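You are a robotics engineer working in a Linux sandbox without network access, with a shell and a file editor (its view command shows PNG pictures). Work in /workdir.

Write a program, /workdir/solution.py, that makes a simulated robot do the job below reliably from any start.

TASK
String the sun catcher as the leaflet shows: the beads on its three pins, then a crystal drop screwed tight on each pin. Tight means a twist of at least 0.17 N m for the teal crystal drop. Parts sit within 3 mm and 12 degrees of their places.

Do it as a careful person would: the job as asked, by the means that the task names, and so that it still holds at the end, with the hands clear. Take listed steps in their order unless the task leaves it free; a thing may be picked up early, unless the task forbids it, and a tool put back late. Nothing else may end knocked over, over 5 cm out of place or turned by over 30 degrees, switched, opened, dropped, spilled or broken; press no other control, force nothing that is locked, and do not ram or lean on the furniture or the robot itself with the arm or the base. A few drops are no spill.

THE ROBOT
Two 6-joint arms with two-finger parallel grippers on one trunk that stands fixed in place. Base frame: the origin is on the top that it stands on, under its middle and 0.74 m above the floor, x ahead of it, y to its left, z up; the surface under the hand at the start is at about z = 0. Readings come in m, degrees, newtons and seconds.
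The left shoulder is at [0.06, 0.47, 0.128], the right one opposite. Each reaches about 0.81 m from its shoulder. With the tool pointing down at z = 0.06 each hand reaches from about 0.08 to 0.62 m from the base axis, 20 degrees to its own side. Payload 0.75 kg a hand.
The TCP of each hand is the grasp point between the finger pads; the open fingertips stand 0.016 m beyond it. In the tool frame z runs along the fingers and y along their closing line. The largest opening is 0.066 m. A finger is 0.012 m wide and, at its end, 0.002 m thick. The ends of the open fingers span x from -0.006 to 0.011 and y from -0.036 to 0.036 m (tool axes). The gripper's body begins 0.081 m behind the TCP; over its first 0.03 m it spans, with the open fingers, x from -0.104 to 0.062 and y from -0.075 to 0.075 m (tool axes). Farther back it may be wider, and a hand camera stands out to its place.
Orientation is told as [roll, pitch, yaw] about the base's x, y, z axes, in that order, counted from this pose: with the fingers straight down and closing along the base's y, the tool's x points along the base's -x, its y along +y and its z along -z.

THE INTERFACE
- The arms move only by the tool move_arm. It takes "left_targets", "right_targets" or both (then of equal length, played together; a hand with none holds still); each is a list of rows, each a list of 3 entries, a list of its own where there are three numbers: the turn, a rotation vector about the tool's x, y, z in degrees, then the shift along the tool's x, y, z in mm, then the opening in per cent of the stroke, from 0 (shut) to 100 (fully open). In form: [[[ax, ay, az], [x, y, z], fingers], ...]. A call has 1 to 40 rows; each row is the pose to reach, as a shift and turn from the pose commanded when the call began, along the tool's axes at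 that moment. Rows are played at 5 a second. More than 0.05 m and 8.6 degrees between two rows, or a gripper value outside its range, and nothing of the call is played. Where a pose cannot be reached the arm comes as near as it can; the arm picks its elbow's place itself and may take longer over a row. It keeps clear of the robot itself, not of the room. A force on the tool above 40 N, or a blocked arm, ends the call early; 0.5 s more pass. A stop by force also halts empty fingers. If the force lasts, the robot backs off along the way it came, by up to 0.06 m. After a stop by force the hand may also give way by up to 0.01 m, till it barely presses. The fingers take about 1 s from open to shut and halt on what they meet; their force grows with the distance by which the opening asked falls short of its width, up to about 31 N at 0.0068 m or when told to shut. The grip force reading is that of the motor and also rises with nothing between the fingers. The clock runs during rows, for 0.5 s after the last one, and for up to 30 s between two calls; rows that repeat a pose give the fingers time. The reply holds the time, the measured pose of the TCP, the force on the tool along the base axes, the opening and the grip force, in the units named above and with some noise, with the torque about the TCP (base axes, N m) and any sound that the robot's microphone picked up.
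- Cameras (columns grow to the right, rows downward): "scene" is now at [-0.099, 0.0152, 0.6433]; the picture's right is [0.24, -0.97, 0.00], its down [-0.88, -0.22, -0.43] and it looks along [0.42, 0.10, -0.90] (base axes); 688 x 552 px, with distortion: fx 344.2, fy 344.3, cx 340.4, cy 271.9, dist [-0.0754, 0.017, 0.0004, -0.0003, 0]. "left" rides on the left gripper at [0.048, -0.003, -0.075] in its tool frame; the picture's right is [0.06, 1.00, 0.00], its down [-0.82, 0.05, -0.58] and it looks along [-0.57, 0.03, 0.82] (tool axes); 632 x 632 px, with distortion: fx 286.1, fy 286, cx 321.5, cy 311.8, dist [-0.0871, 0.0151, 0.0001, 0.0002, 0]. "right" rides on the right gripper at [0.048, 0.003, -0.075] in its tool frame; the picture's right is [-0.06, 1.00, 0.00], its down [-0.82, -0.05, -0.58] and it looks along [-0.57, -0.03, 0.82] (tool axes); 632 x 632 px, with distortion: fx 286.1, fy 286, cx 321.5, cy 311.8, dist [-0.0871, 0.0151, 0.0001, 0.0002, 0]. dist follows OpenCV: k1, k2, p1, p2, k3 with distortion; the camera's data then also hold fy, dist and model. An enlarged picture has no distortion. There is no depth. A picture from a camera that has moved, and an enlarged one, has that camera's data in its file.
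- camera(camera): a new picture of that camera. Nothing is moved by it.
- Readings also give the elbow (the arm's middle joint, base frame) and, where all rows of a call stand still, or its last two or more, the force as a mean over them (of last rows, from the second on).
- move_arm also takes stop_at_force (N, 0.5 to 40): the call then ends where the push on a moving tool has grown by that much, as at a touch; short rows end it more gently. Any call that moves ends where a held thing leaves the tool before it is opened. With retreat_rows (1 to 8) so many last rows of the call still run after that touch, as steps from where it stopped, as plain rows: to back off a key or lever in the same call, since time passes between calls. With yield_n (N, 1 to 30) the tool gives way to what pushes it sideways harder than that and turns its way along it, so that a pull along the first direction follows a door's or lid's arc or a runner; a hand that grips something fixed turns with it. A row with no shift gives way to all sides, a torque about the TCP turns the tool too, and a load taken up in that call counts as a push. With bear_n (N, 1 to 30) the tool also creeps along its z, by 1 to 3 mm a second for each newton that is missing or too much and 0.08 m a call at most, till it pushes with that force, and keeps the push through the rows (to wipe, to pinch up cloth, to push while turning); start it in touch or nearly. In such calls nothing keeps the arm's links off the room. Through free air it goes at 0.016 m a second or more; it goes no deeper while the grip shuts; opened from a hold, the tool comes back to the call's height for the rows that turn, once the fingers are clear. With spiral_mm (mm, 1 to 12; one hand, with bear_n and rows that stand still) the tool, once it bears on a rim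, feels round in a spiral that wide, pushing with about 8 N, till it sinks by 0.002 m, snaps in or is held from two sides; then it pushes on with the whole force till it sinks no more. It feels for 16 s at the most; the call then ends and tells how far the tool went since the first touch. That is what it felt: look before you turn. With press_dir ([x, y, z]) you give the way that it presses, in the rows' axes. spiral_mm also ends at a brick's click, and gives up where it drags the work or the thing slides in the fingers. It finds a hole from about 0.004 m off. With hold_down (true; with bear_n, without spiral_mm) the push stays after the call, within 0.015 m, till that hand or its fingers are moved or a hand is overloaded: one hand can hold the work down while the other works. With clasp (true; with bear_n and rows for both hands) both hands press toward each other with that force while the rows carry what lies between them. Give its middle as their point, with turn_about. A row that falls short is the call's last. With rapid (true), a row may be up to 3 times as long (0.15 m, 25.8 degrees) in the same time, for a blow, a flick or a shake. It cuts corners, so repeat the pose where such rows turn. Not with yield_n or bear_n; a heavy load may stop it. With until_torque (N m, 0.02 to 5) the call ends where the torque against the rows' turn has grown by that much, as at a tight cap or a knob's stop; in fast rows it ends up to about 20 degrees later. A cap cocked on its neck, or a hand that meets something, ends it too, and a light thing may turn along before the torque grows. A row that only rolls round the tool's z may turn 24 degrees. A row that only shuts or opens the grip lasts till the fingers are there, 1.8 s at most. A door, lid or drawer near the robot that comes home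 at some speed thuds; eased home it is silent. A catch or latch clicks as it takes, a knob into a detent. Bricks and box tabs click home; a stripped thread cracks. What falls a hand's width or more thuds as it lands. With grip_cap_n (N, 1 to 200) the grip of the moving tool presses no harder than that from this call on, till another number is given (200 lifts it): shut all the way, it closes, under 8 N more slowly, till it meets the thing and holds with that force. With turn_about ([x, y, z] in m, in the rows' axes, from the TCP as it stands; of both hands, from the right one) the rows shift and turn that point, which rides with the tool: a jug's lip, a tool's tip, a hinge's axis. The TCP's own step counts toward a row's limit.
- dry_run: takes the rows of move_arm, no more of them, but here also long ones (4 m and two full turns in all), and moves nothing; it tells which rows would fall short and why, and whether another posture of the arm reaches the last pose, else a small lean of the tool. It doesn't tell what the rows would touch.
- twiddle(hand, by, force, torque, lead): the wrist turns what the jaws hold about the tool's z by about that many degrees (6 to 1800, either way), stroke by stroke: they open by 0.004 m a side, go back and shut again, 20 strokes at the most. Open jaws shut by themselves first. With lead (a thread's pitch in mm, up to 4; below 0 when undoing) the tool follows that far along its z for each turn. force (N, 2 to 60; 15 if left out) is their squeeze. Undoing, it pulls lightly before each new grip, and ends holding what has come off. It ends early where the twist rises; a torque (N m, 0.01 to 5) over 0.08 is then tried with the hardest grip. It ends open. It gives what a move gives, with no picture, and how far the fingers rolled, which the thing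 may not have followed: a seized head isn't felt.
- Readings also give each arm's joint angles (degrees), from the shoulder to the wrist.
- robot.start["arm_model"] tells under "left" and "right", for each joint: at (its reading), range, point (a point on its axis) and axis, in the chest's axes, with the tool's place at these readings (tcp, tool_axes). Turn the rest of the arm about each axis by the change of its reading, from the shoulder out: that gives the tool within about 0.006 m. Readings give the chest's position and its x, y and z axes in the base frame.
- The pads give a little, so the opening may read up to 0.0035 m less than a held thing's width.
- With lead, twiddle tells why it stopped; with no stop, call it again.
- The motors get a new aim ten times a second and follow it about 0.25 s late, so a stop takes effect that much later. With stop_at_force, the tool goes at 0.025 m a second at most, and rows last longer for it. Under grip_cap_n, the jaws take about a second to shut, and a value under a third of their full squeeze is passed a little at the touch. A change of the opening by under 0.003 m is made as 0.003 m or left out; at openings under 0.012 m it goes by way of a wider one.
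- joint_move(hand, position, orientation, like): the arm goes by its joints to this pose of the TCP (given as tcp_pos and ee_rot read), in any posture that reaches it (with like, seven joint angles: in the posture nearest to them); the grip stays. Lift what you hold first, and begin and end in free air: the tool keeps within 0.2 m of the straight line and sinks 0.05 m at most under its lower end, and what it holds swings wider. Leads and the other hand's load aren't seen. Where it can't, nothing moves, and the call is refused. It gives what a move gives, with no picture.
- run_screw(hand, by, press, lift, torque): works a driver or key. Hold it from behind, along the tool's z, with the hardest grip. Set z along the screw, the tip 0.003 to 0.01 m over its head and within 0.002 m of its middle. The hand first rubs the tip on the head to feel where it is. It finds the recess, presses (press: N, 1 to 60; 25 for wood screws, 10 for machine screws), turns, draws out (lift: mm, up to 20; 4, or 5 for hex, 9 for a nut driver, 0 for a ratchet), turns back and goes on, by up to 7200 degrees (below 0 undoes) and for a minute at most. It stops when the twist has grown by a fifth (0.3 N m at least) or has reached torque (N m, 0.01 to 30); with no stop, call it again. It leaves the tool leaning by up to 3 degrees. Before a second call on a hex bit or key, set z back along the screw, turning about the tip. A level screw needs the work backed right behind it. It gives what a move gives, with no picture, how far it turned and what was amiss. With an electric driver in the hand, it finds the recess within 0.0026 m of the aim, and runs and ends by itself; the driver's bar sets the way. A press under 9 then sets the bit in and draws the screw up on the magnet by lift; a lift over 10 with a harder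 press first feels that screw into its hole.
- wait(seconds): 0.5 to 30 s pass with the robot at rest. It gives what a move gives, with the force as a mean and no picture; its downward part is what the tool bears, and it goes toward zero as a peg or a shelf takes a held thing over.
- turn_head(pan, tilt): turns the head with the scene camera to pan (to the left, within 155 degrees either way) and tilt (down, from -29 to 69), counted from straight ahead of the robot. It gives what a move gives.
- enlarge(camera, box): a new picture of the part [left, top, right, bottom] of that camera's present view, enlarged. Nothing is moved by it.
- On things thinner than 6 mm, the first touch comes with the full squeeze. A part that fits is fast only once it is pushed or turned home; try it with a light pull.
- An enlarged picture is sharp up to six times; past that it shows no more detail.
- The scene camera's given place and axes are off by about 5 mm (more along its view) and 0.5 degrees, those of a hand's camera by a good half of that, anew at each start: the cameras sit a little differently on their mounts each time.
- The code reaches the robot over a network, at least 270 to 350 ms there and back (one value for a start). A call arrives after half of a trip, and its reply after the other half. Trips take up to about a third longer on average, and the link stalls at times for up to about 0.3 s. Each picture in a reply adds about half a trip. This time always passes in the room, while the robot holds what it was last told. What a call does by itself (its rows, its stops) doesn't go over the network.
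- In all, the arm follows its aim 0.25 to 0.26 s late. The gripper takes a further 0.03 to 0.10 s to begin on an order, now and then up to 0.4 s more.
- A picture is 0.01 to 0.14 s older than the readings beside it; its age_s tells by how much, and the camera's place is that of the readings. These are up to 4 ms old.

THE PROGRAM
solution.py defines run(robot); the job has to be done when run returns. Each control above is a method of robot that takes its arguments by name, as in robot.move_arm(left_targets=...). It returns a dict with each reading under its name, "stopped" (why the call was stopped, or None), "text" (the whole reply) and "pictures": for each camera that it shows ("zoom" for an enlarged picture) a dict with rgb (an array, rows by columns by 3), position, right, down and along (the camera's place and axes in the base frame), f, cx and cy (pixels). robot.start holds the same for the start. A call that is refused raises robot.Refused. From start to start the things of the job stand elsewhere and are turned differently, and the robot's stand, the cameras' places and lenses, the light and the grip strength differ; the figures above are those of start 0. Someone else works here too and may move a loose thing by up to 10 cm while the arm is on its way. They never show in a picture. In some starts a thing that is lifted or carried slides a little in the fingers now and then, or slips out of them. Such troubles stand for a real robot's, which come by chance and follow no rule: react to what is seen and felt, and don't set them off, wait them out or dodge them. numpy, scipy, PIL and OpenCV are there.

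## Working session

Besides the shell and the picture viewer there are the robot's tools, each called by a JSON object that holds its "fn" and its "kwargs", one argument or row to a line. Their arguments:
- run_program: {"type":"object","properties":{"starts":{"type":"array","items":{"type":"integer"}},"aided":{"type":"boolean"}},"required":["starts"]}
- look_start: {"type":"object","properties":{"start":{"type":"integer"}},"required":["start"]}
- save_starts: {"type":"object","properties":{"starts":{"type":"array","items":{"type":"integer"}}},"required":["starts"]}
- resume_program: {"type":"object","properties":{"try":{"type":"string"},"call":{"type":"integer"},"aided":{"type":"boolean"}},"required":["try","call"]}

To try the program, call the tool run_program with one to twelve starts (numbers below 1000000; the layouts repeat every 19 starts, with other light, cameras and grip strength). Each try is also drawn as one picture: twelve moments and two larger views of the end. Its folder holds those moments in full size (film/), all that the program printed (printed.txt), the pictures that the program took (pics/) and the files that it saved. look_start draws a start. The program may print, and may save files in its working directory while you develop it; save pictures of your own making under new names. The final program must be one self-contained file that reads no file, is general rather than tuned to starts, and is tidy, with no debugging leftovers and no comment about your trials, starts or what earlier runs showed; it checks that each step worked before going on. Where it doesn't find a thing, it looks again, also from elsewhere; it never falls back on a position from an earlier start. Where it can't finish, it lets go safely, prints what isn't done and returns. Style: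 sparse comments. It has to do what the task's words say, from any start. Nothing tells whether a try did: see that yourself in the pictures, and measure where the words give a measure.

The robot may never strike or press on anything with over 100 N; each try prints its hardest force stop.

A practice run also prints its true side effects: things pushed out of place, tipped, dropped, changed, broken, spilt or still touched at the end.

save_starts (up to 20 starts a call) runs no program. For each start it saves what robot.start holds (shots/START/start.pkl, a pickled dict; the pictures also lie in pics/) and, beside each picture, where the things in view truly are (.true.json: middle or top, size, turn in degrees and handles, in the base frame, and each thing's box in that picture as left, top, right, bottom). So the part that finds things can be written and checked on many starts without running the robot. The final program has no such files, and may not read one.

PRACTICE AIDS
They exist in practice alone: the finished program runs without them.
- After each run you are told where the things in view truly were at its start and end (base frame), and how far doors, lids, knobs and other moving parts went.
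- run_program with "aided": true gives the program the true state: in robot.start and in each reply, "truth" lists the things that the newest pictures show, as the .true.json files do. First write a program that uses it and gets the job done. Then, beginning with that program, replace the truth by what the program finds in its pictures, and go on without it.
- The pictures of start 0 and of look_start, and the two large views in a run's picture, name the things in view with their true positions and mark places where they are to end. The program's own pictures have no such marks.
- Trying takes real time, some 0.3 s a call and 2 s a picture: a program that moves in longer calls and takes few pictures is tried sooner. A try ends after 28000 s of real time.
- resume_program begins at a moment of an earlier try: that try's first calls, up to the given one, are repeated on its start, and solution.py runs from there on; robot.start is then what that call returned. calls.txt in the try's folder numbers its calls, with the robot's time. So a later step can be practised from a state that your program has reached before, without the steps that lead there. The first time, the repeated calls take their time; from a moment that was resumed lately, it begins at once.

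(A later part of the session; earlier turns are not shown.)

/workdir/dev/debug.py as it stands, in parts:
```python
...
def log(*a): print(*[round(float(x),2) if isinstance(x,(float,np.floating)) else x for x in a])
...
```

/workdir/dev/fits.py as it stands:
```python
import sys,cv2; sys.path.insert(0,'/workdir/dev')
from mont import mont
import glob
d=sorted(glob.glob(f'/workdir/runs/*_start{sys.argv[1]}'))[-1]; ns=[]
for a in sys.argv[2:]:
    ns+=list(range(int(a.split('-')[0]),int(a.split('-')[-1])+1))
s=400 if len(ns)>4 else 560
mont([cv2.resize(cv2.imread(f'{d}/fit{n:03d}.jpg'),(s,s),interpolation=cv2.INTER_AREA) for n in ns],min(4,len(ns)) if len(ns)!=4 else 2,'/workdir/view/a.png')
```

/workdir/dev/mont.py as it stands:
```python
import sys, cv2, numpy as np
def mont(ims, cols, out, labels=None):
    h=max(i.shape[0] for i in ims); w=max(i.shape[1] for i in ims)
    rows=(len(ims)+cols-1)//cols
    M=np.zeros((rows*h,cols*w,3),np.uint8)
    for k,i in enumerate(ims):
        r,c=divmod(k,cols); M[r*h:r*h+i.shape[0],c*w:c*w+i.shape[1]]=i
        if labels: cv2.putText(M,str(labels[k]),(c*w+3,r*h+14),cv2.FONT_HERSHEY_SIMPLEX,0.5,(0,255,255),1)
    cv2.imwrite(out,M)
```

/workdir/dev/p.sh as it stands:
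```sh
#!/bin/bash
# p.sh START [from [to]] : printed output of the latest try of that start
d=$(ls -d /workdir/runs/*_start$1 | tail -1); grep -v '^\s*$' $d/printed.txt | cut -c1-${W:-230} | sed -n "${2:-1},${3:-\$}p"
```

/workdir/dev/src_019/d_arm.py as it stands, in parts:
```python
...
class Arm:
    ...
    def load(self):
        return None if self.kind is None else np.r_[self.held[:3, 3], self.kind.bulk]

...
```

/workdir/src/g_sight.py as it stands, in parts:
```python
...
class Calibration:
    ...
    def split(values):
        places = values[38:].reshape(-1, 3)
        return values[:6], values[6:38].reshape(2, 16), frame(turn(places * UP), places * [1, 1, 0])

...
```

{"fn": "run_program", "kwargs": {
  "starts": [41,44,47,49,54,56]
}}

```text
start 41: the program ran to its end; ended at 1917 s after 1252 calls; force stops 0; side effects: none; picture: runs/020_start41/film.png
truly, at the start (base frame, m): gold spacer bead middle [0.328, 0.341, 0.005], turned 51.0 degrees; blue barrel bead middle [0.413, 0.146, 0.01], turned 178.0 degrees; white pearl bead middle [0.117, -0.049, 0.008], turned -115.0 degrees; green faceted bead middle [0.434, -0.042, 0.008], turned 43.0 degrees; gold spacer bead middle [0.195, -0.073, 0.005], turned 22.0 degrees; red round bead middle [0.202, 0.208, 0.009], turned -133.0 degrees; white pearl bead middle [0.114, -0.145, 0.008], turned -76.0 degrees; orange faceted bead middle [0.387, 0.255, 0.01], turned 169.0 degrees; white pearl bead middle [0.459, -0.002, 0.008], turned -153.0 degrees; blue barrel bead middle [0.144, 0.01, 0.01], turned -136.0 degrees; green faceted bead middle [0.272, 0.366, 0.008], turned 28.0 degrees; gold spacer bead middle [0.241, 0.254, 0.005], turned -82.0 degrees; blue barrel bead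 middle [0.385, -0.219, 0.01], turned 82.0 degrees; white pearl bead middle [0.368, -0.179, 0.008], turned -105.0 degrees; green faceted bead middle [0.271, 0.21, 0.008], turned -139.0 degrees; teal crystal drop middle [0.155, 0.108, 0.01], turned 34.0 degrees
truly, at the end (base frame, m): gold spacer bead middle [0.284, 0.114, 0.051], turned -147.0 degrees; blue barrel bead middle [0.283, 0.06, 0.132], turned 157.0 degrees; white pearl bead middle [0.284, 0.059, 0.08], turned -89.0 degrees; green faceted bead middle [0.284, 0.004, 0.098], turned 84.0 degrees; gold spacer bead middle [0.284, 0.005, 0.051], turned -47.0 degrees; red round bead middle [0.283, 0.06, 0.064], turned -123.0 degrees; white pearl bead middle [0.284, 0.114, 0.083], turned 6.0 degrees; orange faceted bead middle [0.283, 0.06, 0.097], turned 137.0 degrees; white pearl bead middle [0.284, 0.06, 0.114], turned -172.0 degrees; blue barrel bead middle [0.285, 0.115, 0.066], turned -34.0 degrees; green faceted bead middle [0.284, 0.114, 0.098], turned 39.0 degrees; gold spacer bead middle [0.283, 0.059, 0.051], turned -80.0 degrees; blue barrel bead middle [0.284, 0.004, 0.066], turned 130.0 degrees; white pearl bead middle [0.284, 0.004, 0.083], turned -54.0 degrees; green faceted bead middle [0.284, 0.059, 0.149], turned -164.0 degrees; teal crystal drop middle [0.284, 0.005, 0.124], turned 88.0 degrees

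start 44: the program ran to its end; ended at 1029 s after 667 calls; force stops 0; side effects: none; picture: runs/020_start44/film.png
truly, at the start (base frame, m): gold spacer bead middle [0.193, 0.111, 0.005], turned -172.0 degrees; blue barrel bead middle [0.365, -0.026, 0.01], turned -161.0 degrees; white pearl bead middle [0.442, -0.216, 0.008], turned -28.0 degrees; green faceted bead middle [0.401, 0.294, 0.008], turned 171.0 degrees; gold spacer bead middle [0.237, -0.171, 0.005], turned -51.0 degrees; red round bead middle [0.3, 0.217, 0.009], turned -24.0 degrees; white pearl bead middle [0.181, -0.121, 0.008], turned 170.0 degrees; orange faceted bead middle [0.086, 0.166, 0.01], turned 41.0 degrees; white pearl bead middle [0.203, 0.184, 0.008], turned 134.0 degrees; blue barrel bead middle [0.031, -0.068, 0.01], turned 51.0 degrees; green faceted bead middle [0.354, 0.028, 0.008], turned 162.0 degrees; gold spacer bead middle [0.153, 0.231, 0.005], turned -165.0 degrees; blue barrel bead middle [0.332, -0.126, 0.01], turned -76.0 degrees; white pearl bead middle [0.297, -0.279, 0.008], turned -76.0 degrees; green faceted bead middle [0.281, 0.305, 0.008], turned 7.0 degrees; teal crystal drop middle [0.147, -0.004, 0.01], turned -40.0 degrees
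truly, at the end (base frame, m): gold spacer bead middle [0.285, 0.116, 0.051], turned -61.0 degrees; blue barrel bead middle [0.285, 0.061, 0.132], turned -56.0 degrees; white pearl bead middle [0.285, 0.061, 0.114], turned 62.0 degrees; green faceted bead middle [0.285, 0.116, 0.098], turned 126.0 degrees; gold spacer bead middle [0.286, 0.004, 0.051], turned 25.0 degrees; red round bead middle [0.285, 0.06, 0.064], turned -28.0 degrees; white pearl bead middle [0.181, -0.121, 0.008], turned 170.0 degrees; orange faceted bead middle [0.285, 0.06, 0.097], turned 72.0 degrees; white pearl bead middle [0.285, 0.061, 0.08], turned 149.0 degrees; blue barrel bead middle [0.031, -0.068, 0.01], turned 51.0 degrees; green faceted bead middle [0.354, 0.028, 0.008], turned 162.0 degrees; gold spacer bead middle [0.286, 0.06, 0.051], turned -150.0 degrees; blue barrel bead middle [0.286, 0.115, 0.066], turned -6.0 degrees; white pearl bead middle [0.285, 0.115, 0.083], turned 51.0 degrees; green faceted bead middle [0.285, 0.061, 0.149], turned -24.0 degrees; teal crystal drop middle [0.147, -0.004, 0.01], turned -40.0 degrees

start 47: the program ran to its end; ended at 1917 s after 1243 calls; force stops 0; side effects: none; picture: runs/020_start47/film.png
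truly, at the start (base frame, m): gold spacer bead middle [0.221, 0.192, 0.005], turned -73.0 degrees; blue barrel bead middle [0.143, 0.279, 0.01], turned -174.0 degrees; white pearl bead middle [0.294, -0.163, 0.008], turned -169.0 degrees; green faceted bead middle [0.286, 0.3, 0.008], turned -21.0 degrees; gold spacer bead middle [0.391, 0.092, 0.005], turned -127.0 degrees; red round bead middle [0.449, 0.15, 0.009], turned -130.0 degrees; white pearl bead middle [0.384, -0.049, 0.008], turned -70.0 degrees; orange faceted bead middle [0.208, 0.127, 0.01], turned 71.0 degrees; white pearl bead middle [0.402, -0.15, 0.008], turned 113.0 degrees; blue barrel bead middle [0.153, 0.081, 0.01], turned -165.0 degrees; green faceted bead middle [0.185, 0.021, 0.008], turned 178.0 degrees; gold spacer bead middle [0.153, 0.22, 0.005], turned 12.0 degrees; blue barrel bead middle [0.384, 0.138, 0.01], turned -36.0 degrees; white pearl bead middle [0.153, -0.135, 0.008], turned 173.0 degrees; green faceted bead middle [0.391, 0.005, 0.008], turned 42.0 degrees; teal crystal drop middle [0.481, -0.174, 0.01], turned 154.0 degrees
truly, at the end (base frame, m): gold spacer bead middle [0.285, 0.117, 0.051], turned 59.0 degrees; blue barrel bead middle [0.283, 0.062, 0.132], turned 177.0 degrees; white pearl bead middle [0.285, 0.116, 0.083], turned -117.0 degrees; green faceted bead middle [0.283, 0.061, 0.149], turned -59.0 degrees; gold spacer bead middle [0.281, 0.006, 0.051], turned 97.0 degrees; red round bead middle [0.284, 0.062, 0.064], turned -55.0 degrees; white pearl bead middle [0.283, 0.062, 0.08], turned -53.0 degrees; orange faceted bead middle [0.283, 0.062, 0.097], turned 145.0 degrees; white pearl bead middle [0.279, 0.006, 0.083], turned 153.0 degrees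; blue barrel bead middle [0.285, 0.117, 0.066], turned -177.0 degrees; green faceted bead middle [0.286, 0.116, 0.098], turned -84.0 degrees; gold spacer bead middle [0.283, 0.062, 0.051], turned 15.0 degrees; blue barrel bead middle [0.28, 0.006, 0.066], turned -78.0 degrees; white pearl bead middle [0.284, 0.061, 0.114], turned 177.0 degrees; green faceted bead middle [0.28, 0.007, 0.098], turned 9.0 degrees; teal crystal drop middle [0.283, 0.061, 0.175], turned -129.0 degrees

start 49: the program ran to its end; ended at 2001 s after 1275 calls; force stops 0; side effects: none; picture: runs/020_start49/film.png
truly, at the start (base frame, m): gold spacer bead middle [0.072, 0.017, 0.005], turned -161.0 degrees; blue barrel bead middle [0.362, 0.139, 0.01], turned -100.0 degrees; white pearl bead middle [0.255, -0.288, 0.008], turned -127.0 degrees; green faceted bead middle [0.203, 0.203, 0.008], turned 77.0 degrees; gold spacer bead middle [0.192, -0.208, 0.005], turned 113.0 degrees; red round bead middle [0.155, 0.109, 0.009], turned 66.0 degrees; white pearl bead middle [0.325, 0.081, 0.008], turned 147.0 degrees; orange faceted bead middle [0.376, 0.297, 0.01], turned -69.0 degrees; white pearl bead middle [0.27, -0.13, 0.008], turned -68.0 degrees; blue barrel bead middle [0.378, -0.015, 0.01], turned 3.0 degrees; green faceted bead middle [0.165, 0.161, 0.008], turned -10.0 degrees; gold spacer bead middle [0.278, 0.259, 0.005], turned -143.0 degrees; blue barrel bead middle [0.334, -0.298, 0.01], turned 108.0 degrees; white pearl bead middle [0.17, -0.252, 0.008], turned 126.0 degrees; green faceted bead middle [0.146, 0.005, 0.008], turned 107.0 degrees; teal crystal drop middle [0.221, -0.119, 0.01], turned 60.0 degrees
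truly, at the end (base frame, m): gold spacer bead middle [0.231, 0.007, 0.051], turned 125.0 degrees; blue barrel bead middle [0.233, 0.061, 0.132], turned -124.0 degrees; white pearl bead middle [0.23, 0.007, 0.083], turned -117.0 degrees; green faceted bead middle [0.233, 0.062, 0.149], turned 53.0 degrees; gold spacer bead middle [0.235, 0.116, 0.051], turned -86.0 degrees; red round bead middle [0.233, 0.062, 0.064], turned 132.0 degrees; white pearl bead middle [0.232, 0.061, 0.08], turned 136.0 degrees; orange faceted bead middle [0.233, 0.061, 0.097], turned -125.0 degrees; white pearl bead middle [0.233, 0.061, 0.114], turned -92.0 degrees; blue barrel bead middle [0.235, 0.116, 0.066], turned -24.0 degrees; green faceted bead middle [0.236, 0.117, 0.098], turned 28.0 degrees; gold spacer bead middle [0.234, 0.061, 0.051], turned -163.0 degrees; blue barrel bead middle [0.231, 0.007, 0.066], turned 134.0 degrees; white pearl bead middle [0.236, 0.117, 0.083], turned -81.0 degrees; green faceted bead middle [0.231, 0.006, 0.098], turned 83.0 degrees; teal crystal drop middle [0.233, 0.061, 0.175], turned -67.0 degrees

start 54: the program ran to its end; ended at 2187 s after 1454 calls; force stops 0; side effects: none; picture: runs/020_start54/film.png
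truly, at the start (base frame, m): gold spacer bead middle [0.494, 0.315, 0.005], turned -99.0 degrees; blue barrel bead middle [0.129, 0.366, 0.01], turned -119.0 degrees; white pearl bead middle [0.239, -0.193, 0.008], turned 17.0 degrees; green faceted bead middle [0.285, 0.225, 0.008], turned -8.0 degrees; gold spacer bead middle [0.11, -0.01, 0.005], turned 5.0 degrees; red round bead middle [0.255, 0.397, 0.009], turned 16.0 degrees; white pearl bead middle [0.04, -0.159, 0.008], turned 119.0 degrees; orange faceted bead middle [0.156, 0.266, 0.01], turned -109.0 degrees; white pearl bead middle [0.282, 0.184, 0.008], turned -35.0 degrees; blue barrel bead middle [0.33, 0.094, 0.01], turned -92.0 degrees; green faceted bead middle [0.095, 0.061, 0.008], turned -22.0 degrees; gold spacer bead middle [0.37, 0.371, 0.005], turned 106.0 degrees; blue barrel bead middle [0.123, 0.132, 0.01], turned 26.0 degrees; white pearl bead middle [0.345, -0.074, 0.008], turned 90.0 degrees; green faceted bead middle [0.266, 0.295, 0.008], turned -10.0 degrees; teal crystal drop middle [0.278, -0.239, 0.01], turned 42.0 degrees
truly, at the end (base frame, m): blue barrel bead middle [0.236, 0.06, 0.132], turned -149.0 degrees; white pearl bead middle [0.235, 0.006, 0.083], turned -22.0 degrees; green faceted bead middle [0.238, 0.115, 0.098], turned -7.0 degrees; gold spacer bead middle [0.238, 0.116, 0.051], turned 89.0 degrees; red round bead middle [0.236, 0.06, 0.064], turned -27.0 degrees; white pearl bead middle [0.237, 0.114, 0.083], turned -142.0 degrees; orange faceted bead middle [0.237, 0.06, 0.097], turned -123.0 degrees; white pearl bead middle [0.236, 0.06, 0.08], turned -35.0 degrees; blue barrel bead middle [0.235, 0.005, 0.066], turned -113.0 degrees; green faceted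 bead middle [0.234, 0.006, 0.098], turned 12.0 degrees; gold spacer bead middle [0.235, 0.059, 0.051], turned 63.0 degrees; blue barrel bead middle [0.238, 0.115, 0.066], turned 49.0 degrees; white pearl bead middle [0.235, 0.06, 0.114], turned 82.0 degrees; green faceted bead middle [0.237, 0.061, 0.149], turned -43.0 degrees; teal crystal drop middle [0.278, -0.239, 0.01], turned 42.0 degrees; teal crystal drop middle [0.237, 0.115, 0.124], turned 2.0 degrees

start 56: the program ran to its end; ended at 2800 s after 1873 calls; force stops 0; side effects: none; picture: runs/020_start56/film.png
truly, at the start (base frame, m): gold spacer bead middle [0.08, 0.242, 0.005], turned -169.0 degrees; blue barrel bead middle [0.296, 0.302, 0.01], turned 51.0 degrees; white pearl bead middle [0.269, -0.132, 0.008], turned -92.0 degrees; green faceted bead middle [0.237, 0.294, 0.008], turned -61.0 degrees; gold spacer bead middle [0.151, -0.159, 0.005], turned -39.0 degrees; red round bead middle [0.397, 0.427, 0.009], turned 106.0 degrees; white pearl bead middle [0.388, -0.082, 0.008], turned 164.0 degrees; orange faceted bead middle [0.311, 0.382, 0.01], turned -144.0 degrees; white pearl bead middle [0.281, -0.015, 0.008], turned 127.0 degrees; blue barrel bead middle [0.381, 0.207, 0.01], turned -95.0 degrees; green faceted bead middle [0.163, 0.25, 0.008], turned 113.0 degrees; gold spacer bead middle [0.161, 0.344, 0.005], turned -93.0 degrees; blue barrel bead middle [0.167, 0.151, 0.01], turned -32.0 degrees; white pearl bead middle [0.107, 0.156, 0.008], turned 100.0 degrees; green faceted bead middle [0.077, 0.326, 0.008], turned -88.0 degrees; teal crystal drop middle [0.425, -0.029, 0.01], turned 38.0 degrees
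truly, at the end (base frame, m): gold spacer bead middle [0.285, 0.215, 0.051], turned -32.0 degrees; blue barrel bead middle [0.283, 0.161, 0.132], turned 35.0 degrees; white pearl bead middle [0.279, 0.105, 0.083], turned -25.0 degrees; green faceted bead middle [0.285, 0.215, 0.098], turned -74.0 degrees; gold spacer bead middle [0.28, 0.105, 0.051], turned 14.0 degrees; red round bead middle [0.283, 0.16, 0.064], turned 35.0 degrees; white pearl bead middle [0.282, 0.16, 0.114], turned 160.0 degrees; orange faceted bead middle [0.282, 0.161, 0.097], turned -178.0 degrees; white pearl bead middle [0.282, 0.16, 0.08], turned 159.0 degrees; blue barrel bead middle [0.28, 0.105, 0.066], turned 173.0 degrees; green faceted bead middle [0.282, 0.161, 0.149], turned 126.0 degrees; blue barrel bead middle [0.285, 0.215, 0.066], turned -28.0 degrees; white pearl bead middle [0.285, 0.215, 0.083], turned 118.0 degrees; green faceted bead middle [0.28, 0.105, 0.098], turned -87.0 degrees; teal crystal drop middle [0.425, -0.029, 0.01], turned 38.0 degrees; teal crystal drop middle [0.286, 0.215, 0.124], turned 28.0 degrees
```

```bash
cd /workdir; for s in 41 44 47 49 54 56; do echo "== $s"; dev/p.sh $s | grep -E "Trouble|TWIST|Not done|Giving|strung and|Traceback" | cut -c1-150; done
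```

```text
== 41
Trouble: a blue part is not where it was seen.
TWIST pin 1 0.26 idle 0.06 t 1226.3
TWIST pin 2 0.29 idle 0.06 t 1583.3
TWIST pin 0 0.3 idle 0.07 t 1904.1
The sun catcher is strung and its drops are tight.
== 44
Trouble: a white part is not where it was seen.
Trouble: neither hand can get at a blue part.
Trouble: a white part is not where it was seen.
Trouble: neither hand can get at a blue part.
Trouble: neither hand can get at a blue part.
Trouble: neither hand can get at a blue part.
Trouble: no blue part is in sight.
Trouble: no blue part is in sight.
Trouble: no blue part is in sight.
Trouble: no blue part is in sight.
Trouble: no blue part is in sight.
Giving up: the same step failed again and again.
Not done: the middle pin lacks its tight drop.
Not done: the left pin lacks its tight drop.
Not done: the right pin lacks its blue bead, white bead, green bead, tight drop.
== 47
Trouble: a red part is not where it was seen.
TWIST pin 1 0.27 idle 0.08 t 1179.9
TWIST pin 2 0.27 idle 0.09 t 1477.7
TWIST pin 0 0.28 idle 0.09 t 1904.2
The sun catcher is strung and its drops are tight.
== 49
TWIST pin 1 0.28 idle 0.07 t 1293.2
TWIST pin 2 0.27 idle 0.07 t 1616.9
TWIST pin 0 0.27 idle 0.07 t 1988.3
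The sun catcher is strung and its drops are tight.
== 54
Trouble: a white part is not where it was seen.
TWIST pin 1 0.14 idle 0.09 t 1233.0
Trouble: the drop took a twist of only 0.14 N m.
TWIST pin 1 0.14 idle 0.09 t 1369.3
Trouble: the drop took a twist of only 0.14 N m.
TWIST pin 1 0.13 idle 0.09 t 1494.2
Trouble: the drop took a twist of only 0.13 N m.
TWIST pin 1 0.15 idle 0.09 t 1619.4
Trouble: the drop took a twist of only 0.15 N m.
TWIST pin 1 0.17 idle 0.09 t 1753.7
Trouble: the drop took a twist of only 0.17 N m.
TWIST pin 1 0.15 idle 0.09 t 1895.6
Trouble: the drop took a twist of only 0.15 N m.
TWIST pin 1 0.19 idle 0.09 t 2031.5
Trouble: the drop took a twist of only 0.19 N m.
TWIST pin 1 0.16 idle 0.1 t 2175.6
Trouble: the drop took a twist of only 0.16 N m.
Giving up: the same step failed again and again.
Not done: the middle pin lacks its tight drop.
Not done: the left pin lacks its tight drop.
Not done: the right pin lacks its tight drop.
== 56
Trouble: a red part is not where it was seen.
TWIST pin 1 0.19 idle 0.07 t 1036.7
Trouble: the drop took a twist of only 0.19 N m.
TWIST pin 1 0.17 idle 0.08 t 1163.7
Trouble: the drop took a twist of only 0.17 N m.
TWIST pin 1 0.19 idle 0.08 t 1285.8
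Trouble: the drop took a twist of only 0.19 N m.
TWIST pin 1 0.19 idle 0.08 t 1411.9
Trouble: the drop took a twist of only 0.19 N m.
TWIST pin 1 0.2 idle 0.09 t 1544.4
TWIST pin 2 0.18 idle 0.08 t 1865.1
Trouble: the drop took a twist of only 0.18 N m.
TWIST pin 2 0.19 idle 0.08 t 1998.8
Trouble: the drop took a twist of only 0.19 N m.
TWIST pin 2 0.18 idle 0.08 t 2138.1
Trouble: the drop took a twist of only 0.18 N m.
TWIST pin 2 0.18 idle 0.08 t 2269.4
Trouble: the drop took a twist of only 0.18 N m.
TWIST pin 2 0.19 idle 0.08 t 2399.5
Trouble: the drop took a twist of only 0.19 N m.
TWIST pin 2 0.2 idle 0.08 t 2533.5
Trouble: the drop took a twist of only 0.20 N m.
TWIST pin 2 0.2 idle 0.08 t 2656.7
Trouble: the drop took a twist of only 0.20 N m.
TWIST pin 2 0.19 idle 0.08 t 2788.6
Trouble: the drop took a twist of only 0.19 N m.
Giving up: the same step failed again and again.
Not done: the middle pin lacks its tight drop.
Not done: the right pin lacks its tight drop.
```

```bash
cd /workdir && for s in 41 49 54 56; do echo "== $s"; dev/p.sh $s | awk '/TWIST/{n++} n<2' | grep -A1 -E "^ grip" | grep -v "^--" | tail -14 | cut -c1-170; done
```

```text
== 41
 grip [ 0.4 -0.1  6.8]
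1398:0.10   # 183 top teal sh 0.95 rim 0.00 m 1.28 n 676 [ 0.6 -0.1 -0.1] [  0.   21.2 -29. ]
 grip [ 0.1 -0.2  7.4]
1707:0.09   # 184 top teal sh 0.88 rim 0.00 m 1.23 n 726 [ 0.7 -0.4  0. ] [  0.1  24.8 -33.8]
 grip [-0.3  0.3  6.5]
1872:0.04 1894:0.06 1916:0.04 1938:0.07 1960:0.07 1982:0.07 2004:0.09   # 185 top teal sh 0.95 rim 0.00 m 1.29 n 721 [-0.5  0.1  0.3] [  0.3   9.7 -13.3]
 grip [-0.5  0.2  6.8]
2026:0.05 2048:0.06 2070:0.08 2092:0.05 2114:0.11 2136:0.14 2158:0.19   # 186 top teal sh 0.90 rim 0.00 m 1.24 n 734 [0.4 0.5 0.7] [  0.4  26.  -34.5]
 grip [ 0.3 -0.4  0.8]
0.11 0.14 0.07 0.17 0.14 0.13 0.16 0.20 0.18 0.17   # 187 top teal sh 0.95 rim 0.00 m 1.28 n 680 [ 0.7  0.2 -0.3] [  0.4  15.2 -20.3]
 grip [ 0.2  0.6 -1.4]
0.18 0.15 0.21 0.20 0.17 0.21 0.18 0.28 0.25 0.19   # 188 top teal sh 0.96 rim 0.00 m 1.27 n 728 [-0.5 -0.1  0.2] [ 0.4  4.5 -6.4]
 grip [ 0.3 -0.2 -0.4]
0.23 0.23 0.25 0.25 0.25 0.26 0.26 0.35 
== 49
 grip [-0.4 -0.3  7.7]
1405:0.08   # 178 top teal sh 0.94 rim 0.00 m 1.29 n 756 [ 0.3  0.4 -0.4] [  0.5  25.1 -33. ]
 grip [ 0.  -0.1  6.5]
1715:0.04   # 179 top teal sh 0.94 rim 0.00 m 1.26 n 716 [-0.6 -0.1  0. ] [ 0.3  1.3 -1.9]
 grip [ 0.6 -0.2  6.2]
1872:0.05 1894:0.06 1916:0.04 1938:0.04 1960:0.08 1982:0.06 2004:0.10   # 180 top teal sh 0.91 rim 0.00 m 1.22 n 700 [-0.1 -0.4  0.3] [  0.3  17.3 -22.3]
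 grip [-0.  -0.5  7. ]
2026:0.08 2048:0.06 2070:0.09 2092:0.04 2114:0.09 2136:0.17   # 181 top teal sh 0.93 rim 0.00 m 1.25 n 739 [-0.8  0.4  0.1] [  0.2  19.1 -24.9]
 grip [ 1.1 -0.5  0.1]
0.11 0.11 0.10 0.07 0.08 0.07 0.11 0.11 0.08 0.11   # 182 top teal sh 0.95 rim 0.00 m 1.27 n 678 [0.6 0.2 0.3] [  0.3   7.7 -10. ]
 grip [ 0.3 -0.1  0.4]
0.14 0.17 0.08 0.14 0.17 0.14 0.12 0.15 0.17 0.20   # 183 top teal sh 0.93 rim 0.00 m 1.26 n 718 [-0.3  0.3  0.2] [  0.1  23.8 -30.8]
 grip [ 0.3 -0.1 -0.1]
0.21 0.17 0.18 0.17 0.17 0.21 0.29 0.24 0.28 
== 54
 grip [ 0.3  0.3 -0.5]
0.10 0.07 0.07 0.08 0.10 0.12 0.07 0.14 0.11 0.08   # 156 top teal sh 0.89 rim 0.00 m 1.20 n 746 [-0.5  0.3 -0.4] [ 0.3  3.6 -4.8]
 grip [ 0.4  0.3 -0.3]
0.10 0.13 0.13 0.17 0.10 0.11 0.09 0.17 0.13 0.10 
 grip [-0.  -0.4  6.5]
2202:0.33   # 161 top teal sh 0.98 rim 0.00 m 1.27 n 684 [ 0.4 -0.   0.1] [ 0.4 -4.   5.6]
 grip [-0.3  0.3 -0.2]
0.09 0.10 0.08 0.10 0.17 0.12 0.14 0.12 0.08 0.09   # 162 top teal sh 0.95 rim 0.00 m 1.25 n 693 [-0.1  0.2 -1. ] [ 0.3 -5.6  7.7]
 grip [-0.4 -0.3  0.4]
0.04 0.09 0.03 0.04 0.04 0.05 0.11 0.09 0.13 0.10   # 163 top teal sh 0.96 rim 0.00 m 1.25 n 697 [ 0.4 -0.1 -1.6] [  0.4  17.5 -23.8]
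 grip [ 0.2  0.5 -0.3]
0.09 0.06 0.07 0.07 0.07 0.08 0.05 0.08 0.20 0.12   # 164 top teal sh 0.95 rim 0.00 m 1.24 n 690 [-0.6  0.3 -0.9] [  0.4  14.8 -20.6]
 grip [0.3 0.3 0.3]
0.10 0.12 0.11 0.03 0.08 0.10 0.09 0.08 0.15 0.10 
== 56
 grip [ 0.  -0.4 -0.3]
0.16 0.12 0.12 0.16 0.19 0.19 0.16 0.21 0.12 0.11   # 140 top teal sh 0.96 rim 0.00 m 1.29 n 706 [ 0.5  0.1 -0.6] [  0.1  26.1 -34.2]
 grip [ 0.1 -0.1  0.6]
0.13 0.16 0.11 0.12 0.12 0.09 0.18 0.13 0.13 0.11 
 grip [0.  0.2 7.1]
2202:0.25   # 145 top teal sh 0.94 rim 0.00 m 1.26 n 758 [ 0.2 -0.1 -0.2] [  0.3  13.5 -18.8]
 grip [-0.2 -0.  -0.2]
0.15 0.10 0.08 0.11 0.14 0.08 0.13 0.16 0.15 0.18   # 146 top teal sh 0.91 rim 0.00 m 1.24 n 714 [ 0.4 -0.2 -0.8] [  0.6  12.3 -16.5]
 grip [-0.2  0.   0.2]
0.14 0.12 0.16 0.12 0.14 0.11 0.15 0.15 0.15 0.17   # 147 top teal sh 0.94 rim 0.00 m 1.27 n 731 [ 0.3  0.1 -0.4] [  0.5  10.8 -14.5]
 grip [ 0.1 -0.3 -0.3]
0.20 0.14 0.16 0.15 0.13 0.16 0.11 0.12 0.14 0.20   # 148 top teal sh 0.94 rim 0.00 m 1.25 n 734 [ 1.  -0.4 -0.8] [  0.5   9.1 -12.2]
 grip [ 0.4  0.  -0.4]
0.15 0.10 0.21 0.12 0.17 0.13 0.17 0.15 0.14 0.17 
```

```bash
cd /workdir && d=runs/020_start54; grep -n "" $d/calls.txt | sed -n '770,790p' | cut -c1-260; ls $d | head -5; ls $d/pics | wc -l
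```

```text
770:770 1172.4 s enlarge
771:771 1174.2 s move_arm
772:772 1175.8 s move_arm
773:773 1177.3 s move_arm
774:774 1178.7 s move_arm
775:775 1180.2 s move_arm
776:776 1181.7 s move_arm
777:777 1183.1 s move_arm
778:778 1184.6 s move_arm
779:779 1186.0 s move_arm
780:780 1187.5 s move_arm
781:781 1189.0 s move_arm
782:782 1190.4 s move_arm
783:783 1191.8 s move_arm
784:784 1193.3 s move_arm
785:785 1193.7 s enlarge
786:786 1195.4 s move_arm
787:787 1196.9 s move_arm
788:788 1198.3 s move_arm
789:789 1199.8 s move_arm
790:790 1201.2 s move_arm
calls.txt
film
film.png
fit001.jpg
fit002.jpg
504
```

```bash
cd /workdir && dev/p.sh 54 | awk '/TWIST/{n++} n<3' | tail -62 | sed -e 's/# [0-9]* top teal.*//' | cut -c1-150
```

```text
 top [ 0.3  0.4 -0.1] 19.66
 grip [ 0.4 -0.1 -0.3]
0.11 0.14 0.08 0.11 0.10 0.09 0.09 0.10 0.14 0.13   
 top [ 0.2  0.4 -0.2] 12.69
 grip [ 0.3  0.4 -0.4]
0.16 0.08 0.10 0.11 0.14 0.11 0.17 0.15 0.09 0.12   
 top [ 0.4  0.3 -0.1] 8.85
 grip [ 0.3  0.3 -0.5]
0.10 0.07 0.07 0.08 0.10 0.12 0.07 0.14 0.11 0.08   
 top [ 0.4  0.4 -0.4] 6.05
 grip [ 0.4  0.3 -0.3]
0.10 0.13 0.13 0.17 0.10 0.11 0.09 0.17 0.13 0.10 
TWIST pin 1 0.14 idle 0.09 t 1233.0
  
 top [ 0.5  0.4 -0.2] 2.96
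Trouble: the drop took a twist of only 0.14 N m.
  # 158 head sh 0.93 rim 0.00 m 0.81 n 311 [ 1.1  1.1 -0.9] [-0.  -0.1 -0. ]
stand change [0.1 0.1 0.2] [ 0.  -0.1 -0.2]
map [235.4  61.3] teal:279,-239 teal:98,-67 red:311,-413 orange:193,-354 green:194,-411 purple:311,-350 purple:296,-61 purple:254,-354 purple:189,-63 
  
 top [0.2 0.3 0.4] 2.94
  
 top [0.4 0.5 0.1] 2.98
 grip [-0.  -0.4  6.5]
2202:0.33   
 top [ 0.3  0.4 -0. ] 38.12
 grip [-0.3  0.3 -0.2]
0.09 0.10 0.08 0.10 0.17 0.12 0.14 0.12 0.08 0.09   
 top [ 0.4  0.5 -0. ] 35.42
 grip [-0.4 -0.3  0.4]
0.04 0.09 0.03 0.04 0.04 0.05 0.11 0.09 0.13 0.10   
 top [0.7 0.4 0. ] 29.57
 grip [ 0.2  0.5 -0.3]
0.09 0.06 0.07 0.07 0.07 0.08 0.05 0.08 0.20 0.12   
 top [0.5 0.6 0. ] 25.38
 grip [0.3 0.3 0.3]
0.10 0.12 0.11 0.03 0.08 0.10 0.09 0.08 0.15 0.10 
TWIST pin 1 0.14 idle 0.09 t 1369.3
  
 top [ 0.5  0.5 -0.1] 21.22
Trouble: the drop took a twist of only 0.14 N m.
  # 166 head sh 0.94 rim 0.00 m 0.82 n 316 [ 1.1  0.6 -0.5] [-0. -0.  0.]
stand change [0.2 0.1 0.1] [ 0.  -0.1 -0.3]
map [235.4  61.3] teal:279,-239 teal:98,-67 red:311,-413 orange:193,-354 green:194,-411 purple:311,-350 purple:296,-61 purple:254,-354 purple:188,-63 
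  
 top [0.3 0.1 0.1] 21.22
  
 top [ 0.4  0.3 -0.2] 21.29
 grip [-0.1 -0.1  7.6]
2224:0.24   
 top [ 0.7  0.6 -0.1] 11.45
 grip [-0.4  0.3  0.8]
0.09 0.09 0.04 0.05 0.00 0.09 0.13 0.11 0.11 0.15   
 top [ 0.5  0.4 -0.1] 8.56
 grip [-0.3 -0.3 -0. ]
0.10 0.07 0.10 0.11 0.08 0.11 0.09 0.12 0.11 0.12   
 top [ 0.6  0.5 -0.1] 5.2
 grip [-0.4 -0.5  0.3]
0.10 0.12 0.10 0.13 0.11 0.10 0.11 0.12 0.14 0.12   
 top [ 0.5  0.5 -0.2] 2.39
 grip [ 0.2  0.  -0.1]
0.16 0.07 0.15 0.06 0.12 0.16 0.09 0.10 0.07 0.15 
```

```bash
cd /workdir && python3 dev/fits.py 54 152-157
```

```text
(no output)
```

View /workdir/view/a.png

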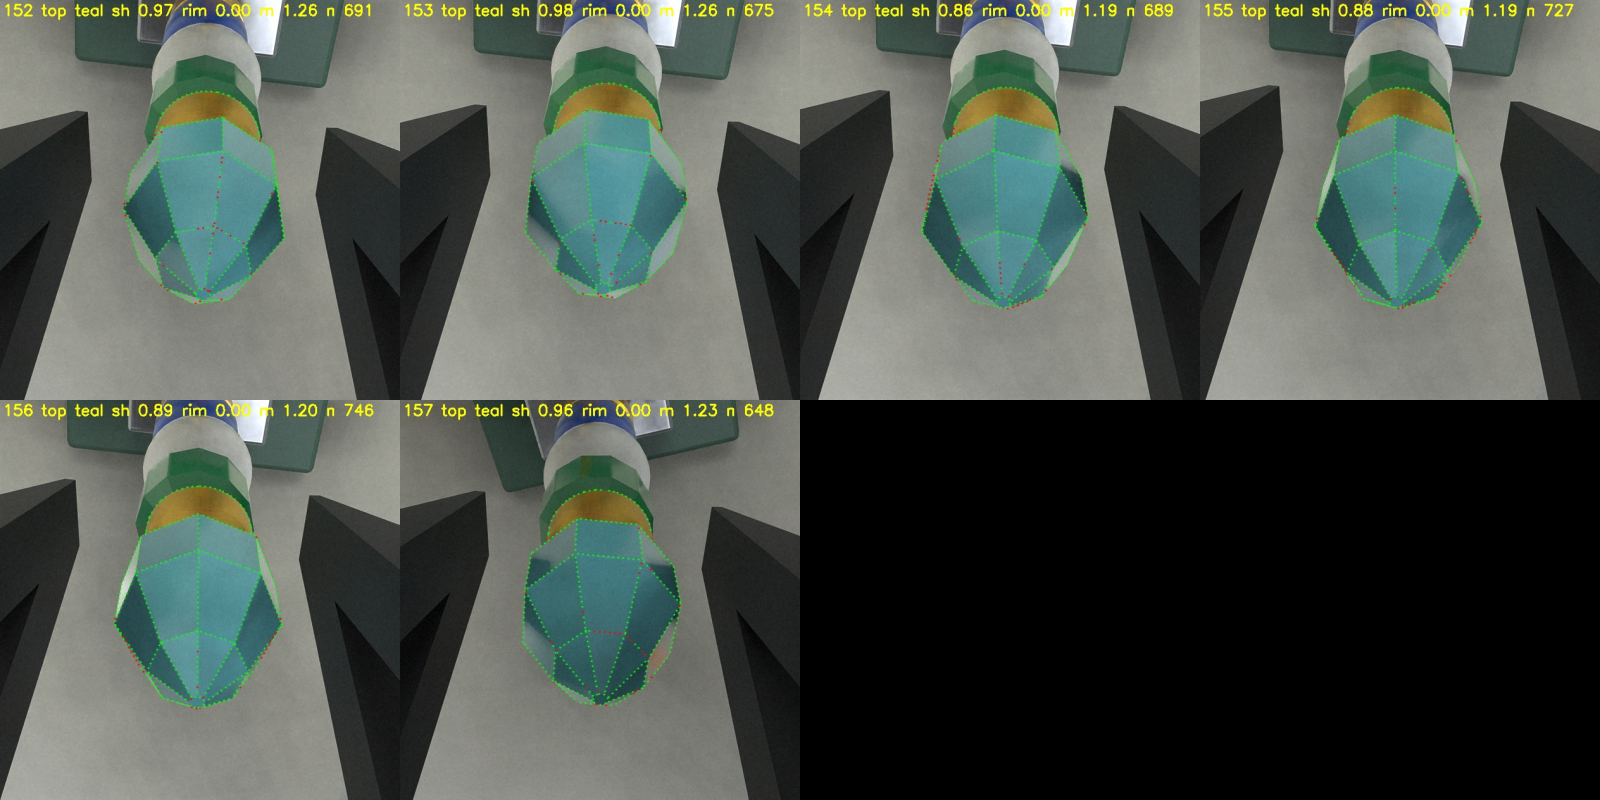

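```bash
cd /workdir && for s in 41 49 54 56 21 34; do echo "== $s"; dev/p.sh $s | grep -E "^ top|^ grip|TWIST|^[0-9]+:|^[-0-9]\.[0-9][0-9] " | sed -e 's/  *# [0-9]* top teal.*//' | awk '/TWIST/{n++} n<1' | tail -17 | sed -e 's/^ top \[.*\] /@/' -e 's/^ grip \[.* \([-0-9.]*\) *\]/d\1/' | tr '\n' '|' | cut -c1-900; echo; done
```

```text
== 41
d6.7|1872:0.06 1894:0.03 1916:0.07 1938:0.06 1960:0.05 1982:0.06 2004:0.04 2026:0.06 2048:0.04 2070:0.09 2092:0.04 2114:0.09|@1.15|d|2136:0.11 2158:0.09 2180:0.25|@26.3|d-0.1|0.10 0.13 0.18 0.16 0.14 0.17 0.15 0.18 0.21 0.22|@7.45|d0.5|0.20 0.21 0.27 0.27 0.21 0.29 0.24 0.21 0.21 0.30|@34.57|d0.8|0.14 0.14 0.14 0.15 0.24 0.16 0.19 0.24 0.23 0.23|@17.49|d0.4|0.17 0.21 0.19 0.17 0.19 0.16 0.26 0.23 0.22 0.20 |

== 49
d7.5|1519:0.05|@16.94|d6.5|1829:0.08|@22.46|d7.3|1872:0.04 1894:0.07 1916:0.05 1938:0.06 1960:0.09 1982:0.05 2004:0.06 2026:0.03 2048:0.05 2070:0.04 2092:0.07 2114:0.08 2136:0.08|@30.22|d7.4|2158:0.13 2180:0.24|@31.89|d-0.5|0.13 0.14 0.10 0.11 0.14 0.16 0.22 0.17 0.16 0.22|@14.19|d0.4|0.13 0.19 0.17 0.24 0.34 0.16 0.16 0.23 0.33 0.29 |

== 54
d6.7|1872:0.05 1894:0.09 1916:0.03 1938:0.09 1960:0.09 1982:0.09 2004:0.05 2026:0.11 2048:0.12 2070:0.11 2092:0.08 2114:0.06|@39.49|d6.6|2136:0.10 2158:0.15 2180:0.26|@19.66|d-0.3|0.11 0.14 0.08 0.11 0.10 0.09 0.09 0.10 0.14 0.13|@12.69|d-0.4|0.16 0.08 0.10 0.11 0.14 0.11 0.17 0.15 0.09 0.12|@8.85|d-0.5|0.10 0.07 0.07 0.08 0.10 0.12 0.07 0.14 0.11 0.08|@6.05|d-0.3|0.10 0.13 0.13 0.17 0.10 0.11 0.09 0.17 0.13 0.10 |

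== 56
d7.3|1872:0.07 1894:0.05 1916:0.06 1938:0.06 1960:0.08 1982:0.05 2004:0.11 2026:0.11 2048:0.06 2070:0.06 2092:0.11 2114:0.04|@38.84|d7.2|2136:0.09 2158:0.13 2180:0.25|@18.77|d|0.14 0.07 0.10 0.13 0.12 0.17 0.18 0.13 0.20 0.20|@5.29|d-0.2|0.17 0.13 0.15 0.15 0.16 0.13 0.17 0.16 0.19 0.15|@1.53|d-0.3|0.16 0.12 0.12 0.16 0.19 0.19 0.16 0.21 0.12 0.11|@43.06|d0.6|0.13 0.16 0.11 0.12 0.12 0.09 0.18 0.13 0.13 0.11 |

== 21
1203:0.06|@7.91|1512:0.07|@13.75|1821:0.08|@19.91|1872:0.08 1894:0.07 1916:0.07 1938:0.06 1960:0.11 1982:0.10 2004:0.07 2026:0.09 2048:0.06 2070:0.06 2092:0.09 2114:0.06|@41.41|2136:0.12 2158:0.15 2180:0.25|@21.47|0.19 0.20 0.19 0.18 0.18 0.20|@5.18|0.18 0.20 0.20 0.23 0.17 0.21|@1.62|0.22 0.13 0.23 0.24 0.22 0.19|@42.39|0.23 0.21 0.17 0.21 0.25 0.22 |

== 34
577:0.09|@11.25|886:0.06|@16.96|1196:0.06|@23.2|1505:0.06|@28.25|1815:0.05|@32.59|1872:0.06 1894:0.08 1916:0.04 1938:0.09 1960:0.09 1982:0.06 2004:0.11 2026:0.08 2048:0.05 2070:0.08 2092:0.12 2114:0.07|@3.06|2136:0.12 2158:0.15 2180:0.15 2202:0.33|@5.97|0.22 0.23 0.26 0.28 0.14 0.32|@34.59|0.31 0.28 0.33 |
```

```bash
cd /workdir && for s in 7 10; do echo "== $s"; dev/p.sh $s | grep -E "^ top|^GRIP|^BITES|^THR|TWIST|^[0-9]+:|^[-0-9]\.[0-9][0-9] " | sed -e 's/  *# [0-9]* top teal.*//' -e 's/^ top \[.*\] /@/' -e 's/^GRIP.*w \([0-9.]*\) .*/w\1/' -e 's/the left arm.*//' -e 's/\[.*\] mean//' | tail -62| tr '\n' '|' | cut -c1-1700; echo; done; grep -E "TWIDDLE" runs/019_start7/printed.txt | cut -c1-600
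```

```text
== 7
@43.27|1818:0.09|@3.89|1872:0.12 1894:0.10 1916:0.06 1938:0.06 1960:0.08 1982:0.07 2004:0.07 2026:0.07 2048:0.10 2070:0.07 2092:0.05 2114:0.05|@20.05|2136:0.07 2158:0.06 2180:0.19|@0.32|0.16 0.22 0.25 0.32 0.28 |TWIST pin 1 0.28 idle 0.07 t 299.7|@29.86|@29.79|@29.77|@29.89|w18.8|THR 0.15 stop -0.23 |@29.92|w18.8|THR 0.18 stop -0.31 |@30.25|w18.8|THR 0.21 stop -0.3 |@30.54|w18.8|THR 0.24 stop -0.32 |@30.23|w18.8|THR 0.27 stop -0.33 |@31.26|w18.8|THR 0.31 no stop 0.39|@29.83|w18.8|THR 0.36 no stop 0.39|@29.8|w17.6|BITES 0 0  0.425|@28.78|w18.8|BITES 3 0  0.238|@28.74|w18.8|BITES 11 0  0.212|@28.77|w18.8|BITES 13 0  0.220|@28.7|w18.8|BITES 7 3  0.265|@28.75|w18.8|BITES 7 -1  0.297|@28.72|w18.8|BITES 7 0  0.278|@28.58|w17.4|BITES 0 3  0.440|@28.27|w16.0|BITES -4 3  0.220|@26.97|w18.5|

== 10
@8.91|1819:0.08|@14.49|1872:0.07 1894:0.05 1916:0.07 1938:0.08 1960:0.07 1982:0.03 2004:0.08 2026:0.06 2048:0.06 2070:0.06 2092:0.10 2114:0.03|@33.59|2136:0.11 2158:0.31|@37.57|0.22 0.27 0.23 0.31 |TWIST pin 1 0.27 idle 0.07 t 290.3|@34.06|@34.04|@34.05|@34.04|w18.5|THR 0.15 stop -0.3 |@34.51|w18.5|THR 0.18 stop -0.37 |@34.82|w18.5|THR 0.21 stop -0.31 |@34.5|w18.5|THR 0.24 stop -0.34 |@34.36|w18.5|THR 0.27 stop -0.04 |@34.04|w18.5|THR 0.31 stop -0.18 |@34.07|w18.5|THR 0.36 no stop 0.39|@34.08|w17.5|BITES 0 0  0.463|@33.84|w18.5|BITES 3 0  0.238|@33.8|w18.5|BITES 11 0  0.217|@33.81|w18.5|BITES 13 0  0.215|@33.79|w18.5|BITES 7 3  0.258|@33.8|w18.5|BITES 7 -1  0.252|@33.74|w18.5|BITES 7 0  0.285|@33.7|w17.3|BITES 0 3  0.482|@32.15|w16.0|BITES -4 3  0.230|@29.95|w18.700000000000003|

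TWIDDLE 0.2 the twist at the wrist rose to the torque asked for ['time_s: 618.7', 'left_ft_force: [-0.5, 0.3, -0.1]', 'left_mean force: [0.15, -0.29, -0.06]', 'left_moment: [0.02, -0.01, -0.04]', 'left_width: 0.0657', 'left_gripper_force: 0.1', 'fingers rolled: 0.0', 'strokes: 2', 'stopped: the twist at the wrist rose to the torque asked for']
TWIDDLE 0.3 the twist at the wrist rose to the torque asked for ['time_s: 637.5', 'left_ft_force: [0.4, 1.2, -0.5]', 'left_mean force: [-0.33, 0.71, -0.99]', 'left_moment: [-0.05, -0.05, -0.05]', 'left_width: 0.0463', 'left_gripper_force: 0.0', 'fingers rolled: 7.0', 'strokes: 2', 'stopped: the twist at the wrist rose to the torque asked for']
```

```bash
cd /workdir && dev/p.sh 54 | awk '/TWIST/{n++} n>=2' | grep -E "^ top|^ grip|^[0-9]+:" | sed -e 's/  *# [0-9]* top teal.*//' -e 's/^ top \[.*\] /@/' -e 's/^ grip.*/g/' | tr '\n' ' ' | cut -c1-1500; echo; echo; dev/p.sh 56 | awk '/TWIST/{n++} n<5' | grep -E "^ top|^ grip|^[0-9]+:" | tail -78| sed -e 's/  *# [0-9]* top teal.*//' -e 's/^ top \[.*\] /@/' -e 's/^ grip.*/g/' | tr '\n' ' ' | cut -c1-1500; echo; python3 - <<'EOF'
import pickle,numpy as np
for s in (41,47,49,54,56):
    L=pickle.load(open(f'/workdir/runs/020_start{s}/log.pkl','rb')); f=[x for x in L['fits'] if x['tag']=='teal']; print(s,[round(x['widths'][0],1) for x in f][-8:])
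EOF
```

```text
@21.22 @21.22 @21.29 g 2224:0.24 @11.45 g @8.56 g @5.2 g @2.39 g @44.32 @44.31 @44.34 g 2246:0.32 @43.76 g @41.08 g @38.53 g @36.15 g @33.7 @33.67 @33.65 g 2268:0.25 @33.27 g @30.57 g @28.08 g @25.93 g @23.92 @23.96 @24.01 g 2290:0.24 @23.63 g @21.66 g @19.97 g @18.04 g @16.1 @16.19 @16.13 g 2312:0.30 @15.87 g @13.95 g @12.01 g @10.09 g @8.31 @8.27 @8.25 g 2334:0.30 @7.95 g @6.26 g @4.82 g @3.29 g @1.89 


@2.33 g 885:0.05 @8.13 g 1194:0.06 @14.28 g 1504:0.09 @19.8 g 1813:0.05 @25.56 g 1872:0.07 1894:0.05 1916:0.06 1938:0.06 1960:0.08 1982:0.05 2004:0.11 2026:0.11 2048:0.06 2070:0.06 2092:0.11 2114:0.04 @38.84 g 2136:0.09 2158:0.13 2180:0.25 @18.77 g @5.29 g @1.53 g @43.06 g @40.15 @40.12 @40.12 g 2202:0.25 @23.2 g @20.62 g @18.09 g @15.28 g @12.55 @12.49 @12.51 g 2224:0.33 @12.0 g @9.41 g @6.95 g @4.62 g @2.17 @2.13 @2.17 g 2246:0.38 @1.61 g @44.26 g @41.65 g @39.4 g @37.09 @37.05 @37.1 g 2268:0.25 @36.86 g @34.74 g @32.74 g @30.92 g 

41 [36.0, 18.7, 18.7, 35.6, 18.4, 18.4, 18.4, 18.4]
47 [36.5, 18.6, 18.6, 35.6, 18.4, 18.4, 18.4, 18.6]
49 [35.5, 18.6, 18.6, 35.7, 18.6, 18.6, 18.6, 18.6]
54 [35.7, 18.6, 18.6, 35.7, 18.3, 18.3, 18.3, 18.3]
56 [35.6, 18.4, 18.4, 35.6, 18.4, 18.4, 18.4, 18.4]
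```

```bash
cd /workdir && grep -l "pickle.load" dev/exp*.py; ls shots | tr '\n' ' '; awk 'NR>=725 && NR<=760' runs/020_start54/calls.txt | tr '\n' ';'; echo; python3 - <<'EOF'
import pickle,numpy as np
L=pickle.load(open(f'/workdir/runs/020_start54/log.pkl','rb'))
print([(f['n'],f['pic']) for f in L['fits'] if 148<=f['n']<=156])
c=[l.split() for l in open('/workdir/runs/020_start54/calls.txt')]
p=[x for x in c if x[-1] in('enlarge','camera')]
for f in L['fits']:
    if 150<=f['n']<=154: print(f['n'],p[f['pic']-1])
EOF
```

```text
0 1 10 11 12 13 14 15 16 17 18 2 3 4 5 6 7 8 9 725 1106.2 s move_arm;726 1107.7 s move_arm;727 1109.1 s move_arm;728 1111.0 s move_arm;729 1112.4 s move_arm;730 1113.9 s move_arm;731 1115.3 s move_arm;732 1116.8 s move_arm;733 1118.2 s move_arm;734 1119.7 s move_arm;735 1121.1 s move_arm;736 1122.5 s move_arm;737 1124.0 s move_arm;738 1125.5 s move_arm;739 1126.9 s move_arm;740 1128.3 s move_arm;741 1132.2 s move_arm;742 1132.6 s enlarge;743 1134.3 s move_arm;744 1135.8 s move_arm;745 1137.2 s move_arm;746 1138.7 s move_arm;747 1140.1 s move_arm;748 1141.6 s move_arm;749 1143.0 s move_arm;750 1144.5 s move_arm;751 1145.9 s move_arm;752 1147.7 s move_arm;753 1149.6 s move_arm;754 1149.9 s enlarge;755 1151.7 s move_arm;756 1153.2 s move_arm;757 1154.6 s move_arm;758 1156.0 s move_arm;759 1157.5 s move_arm;760 1158.9 s move_arm;
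[(148, 177), (149, 178), (150, 179), (151, 180), (152, 181), (153, 182), (154, 183), (155, 184), (156, 185)]
150 ['712', '1082.6', 's', 'enlarge']
151 ['724', '1104.5', 's', 'enlarge']
152 ['742', '1132.6', 's', 'enlarge']
153 ['754', '1149.9', 's', 'enlarge']
154 ['770', '1172.4', 's', 'enlarge']
```

{"fn": "save_starts", "kwargs": {
  "starts": [54,56,44]
}}

```text
shots/54: start.pkl, pics/000_scene.true.json, pics/000_right.true.json, pics/000_left.true.json
shots/56: start.pkl, pics/000_scene.true.json, pics/000_right.true.json, pics/000_left.true.json
shots/44: start.pkl, pics/000_scene.true.json, pics/000_right.true.json, pics/000_left.true.json
```

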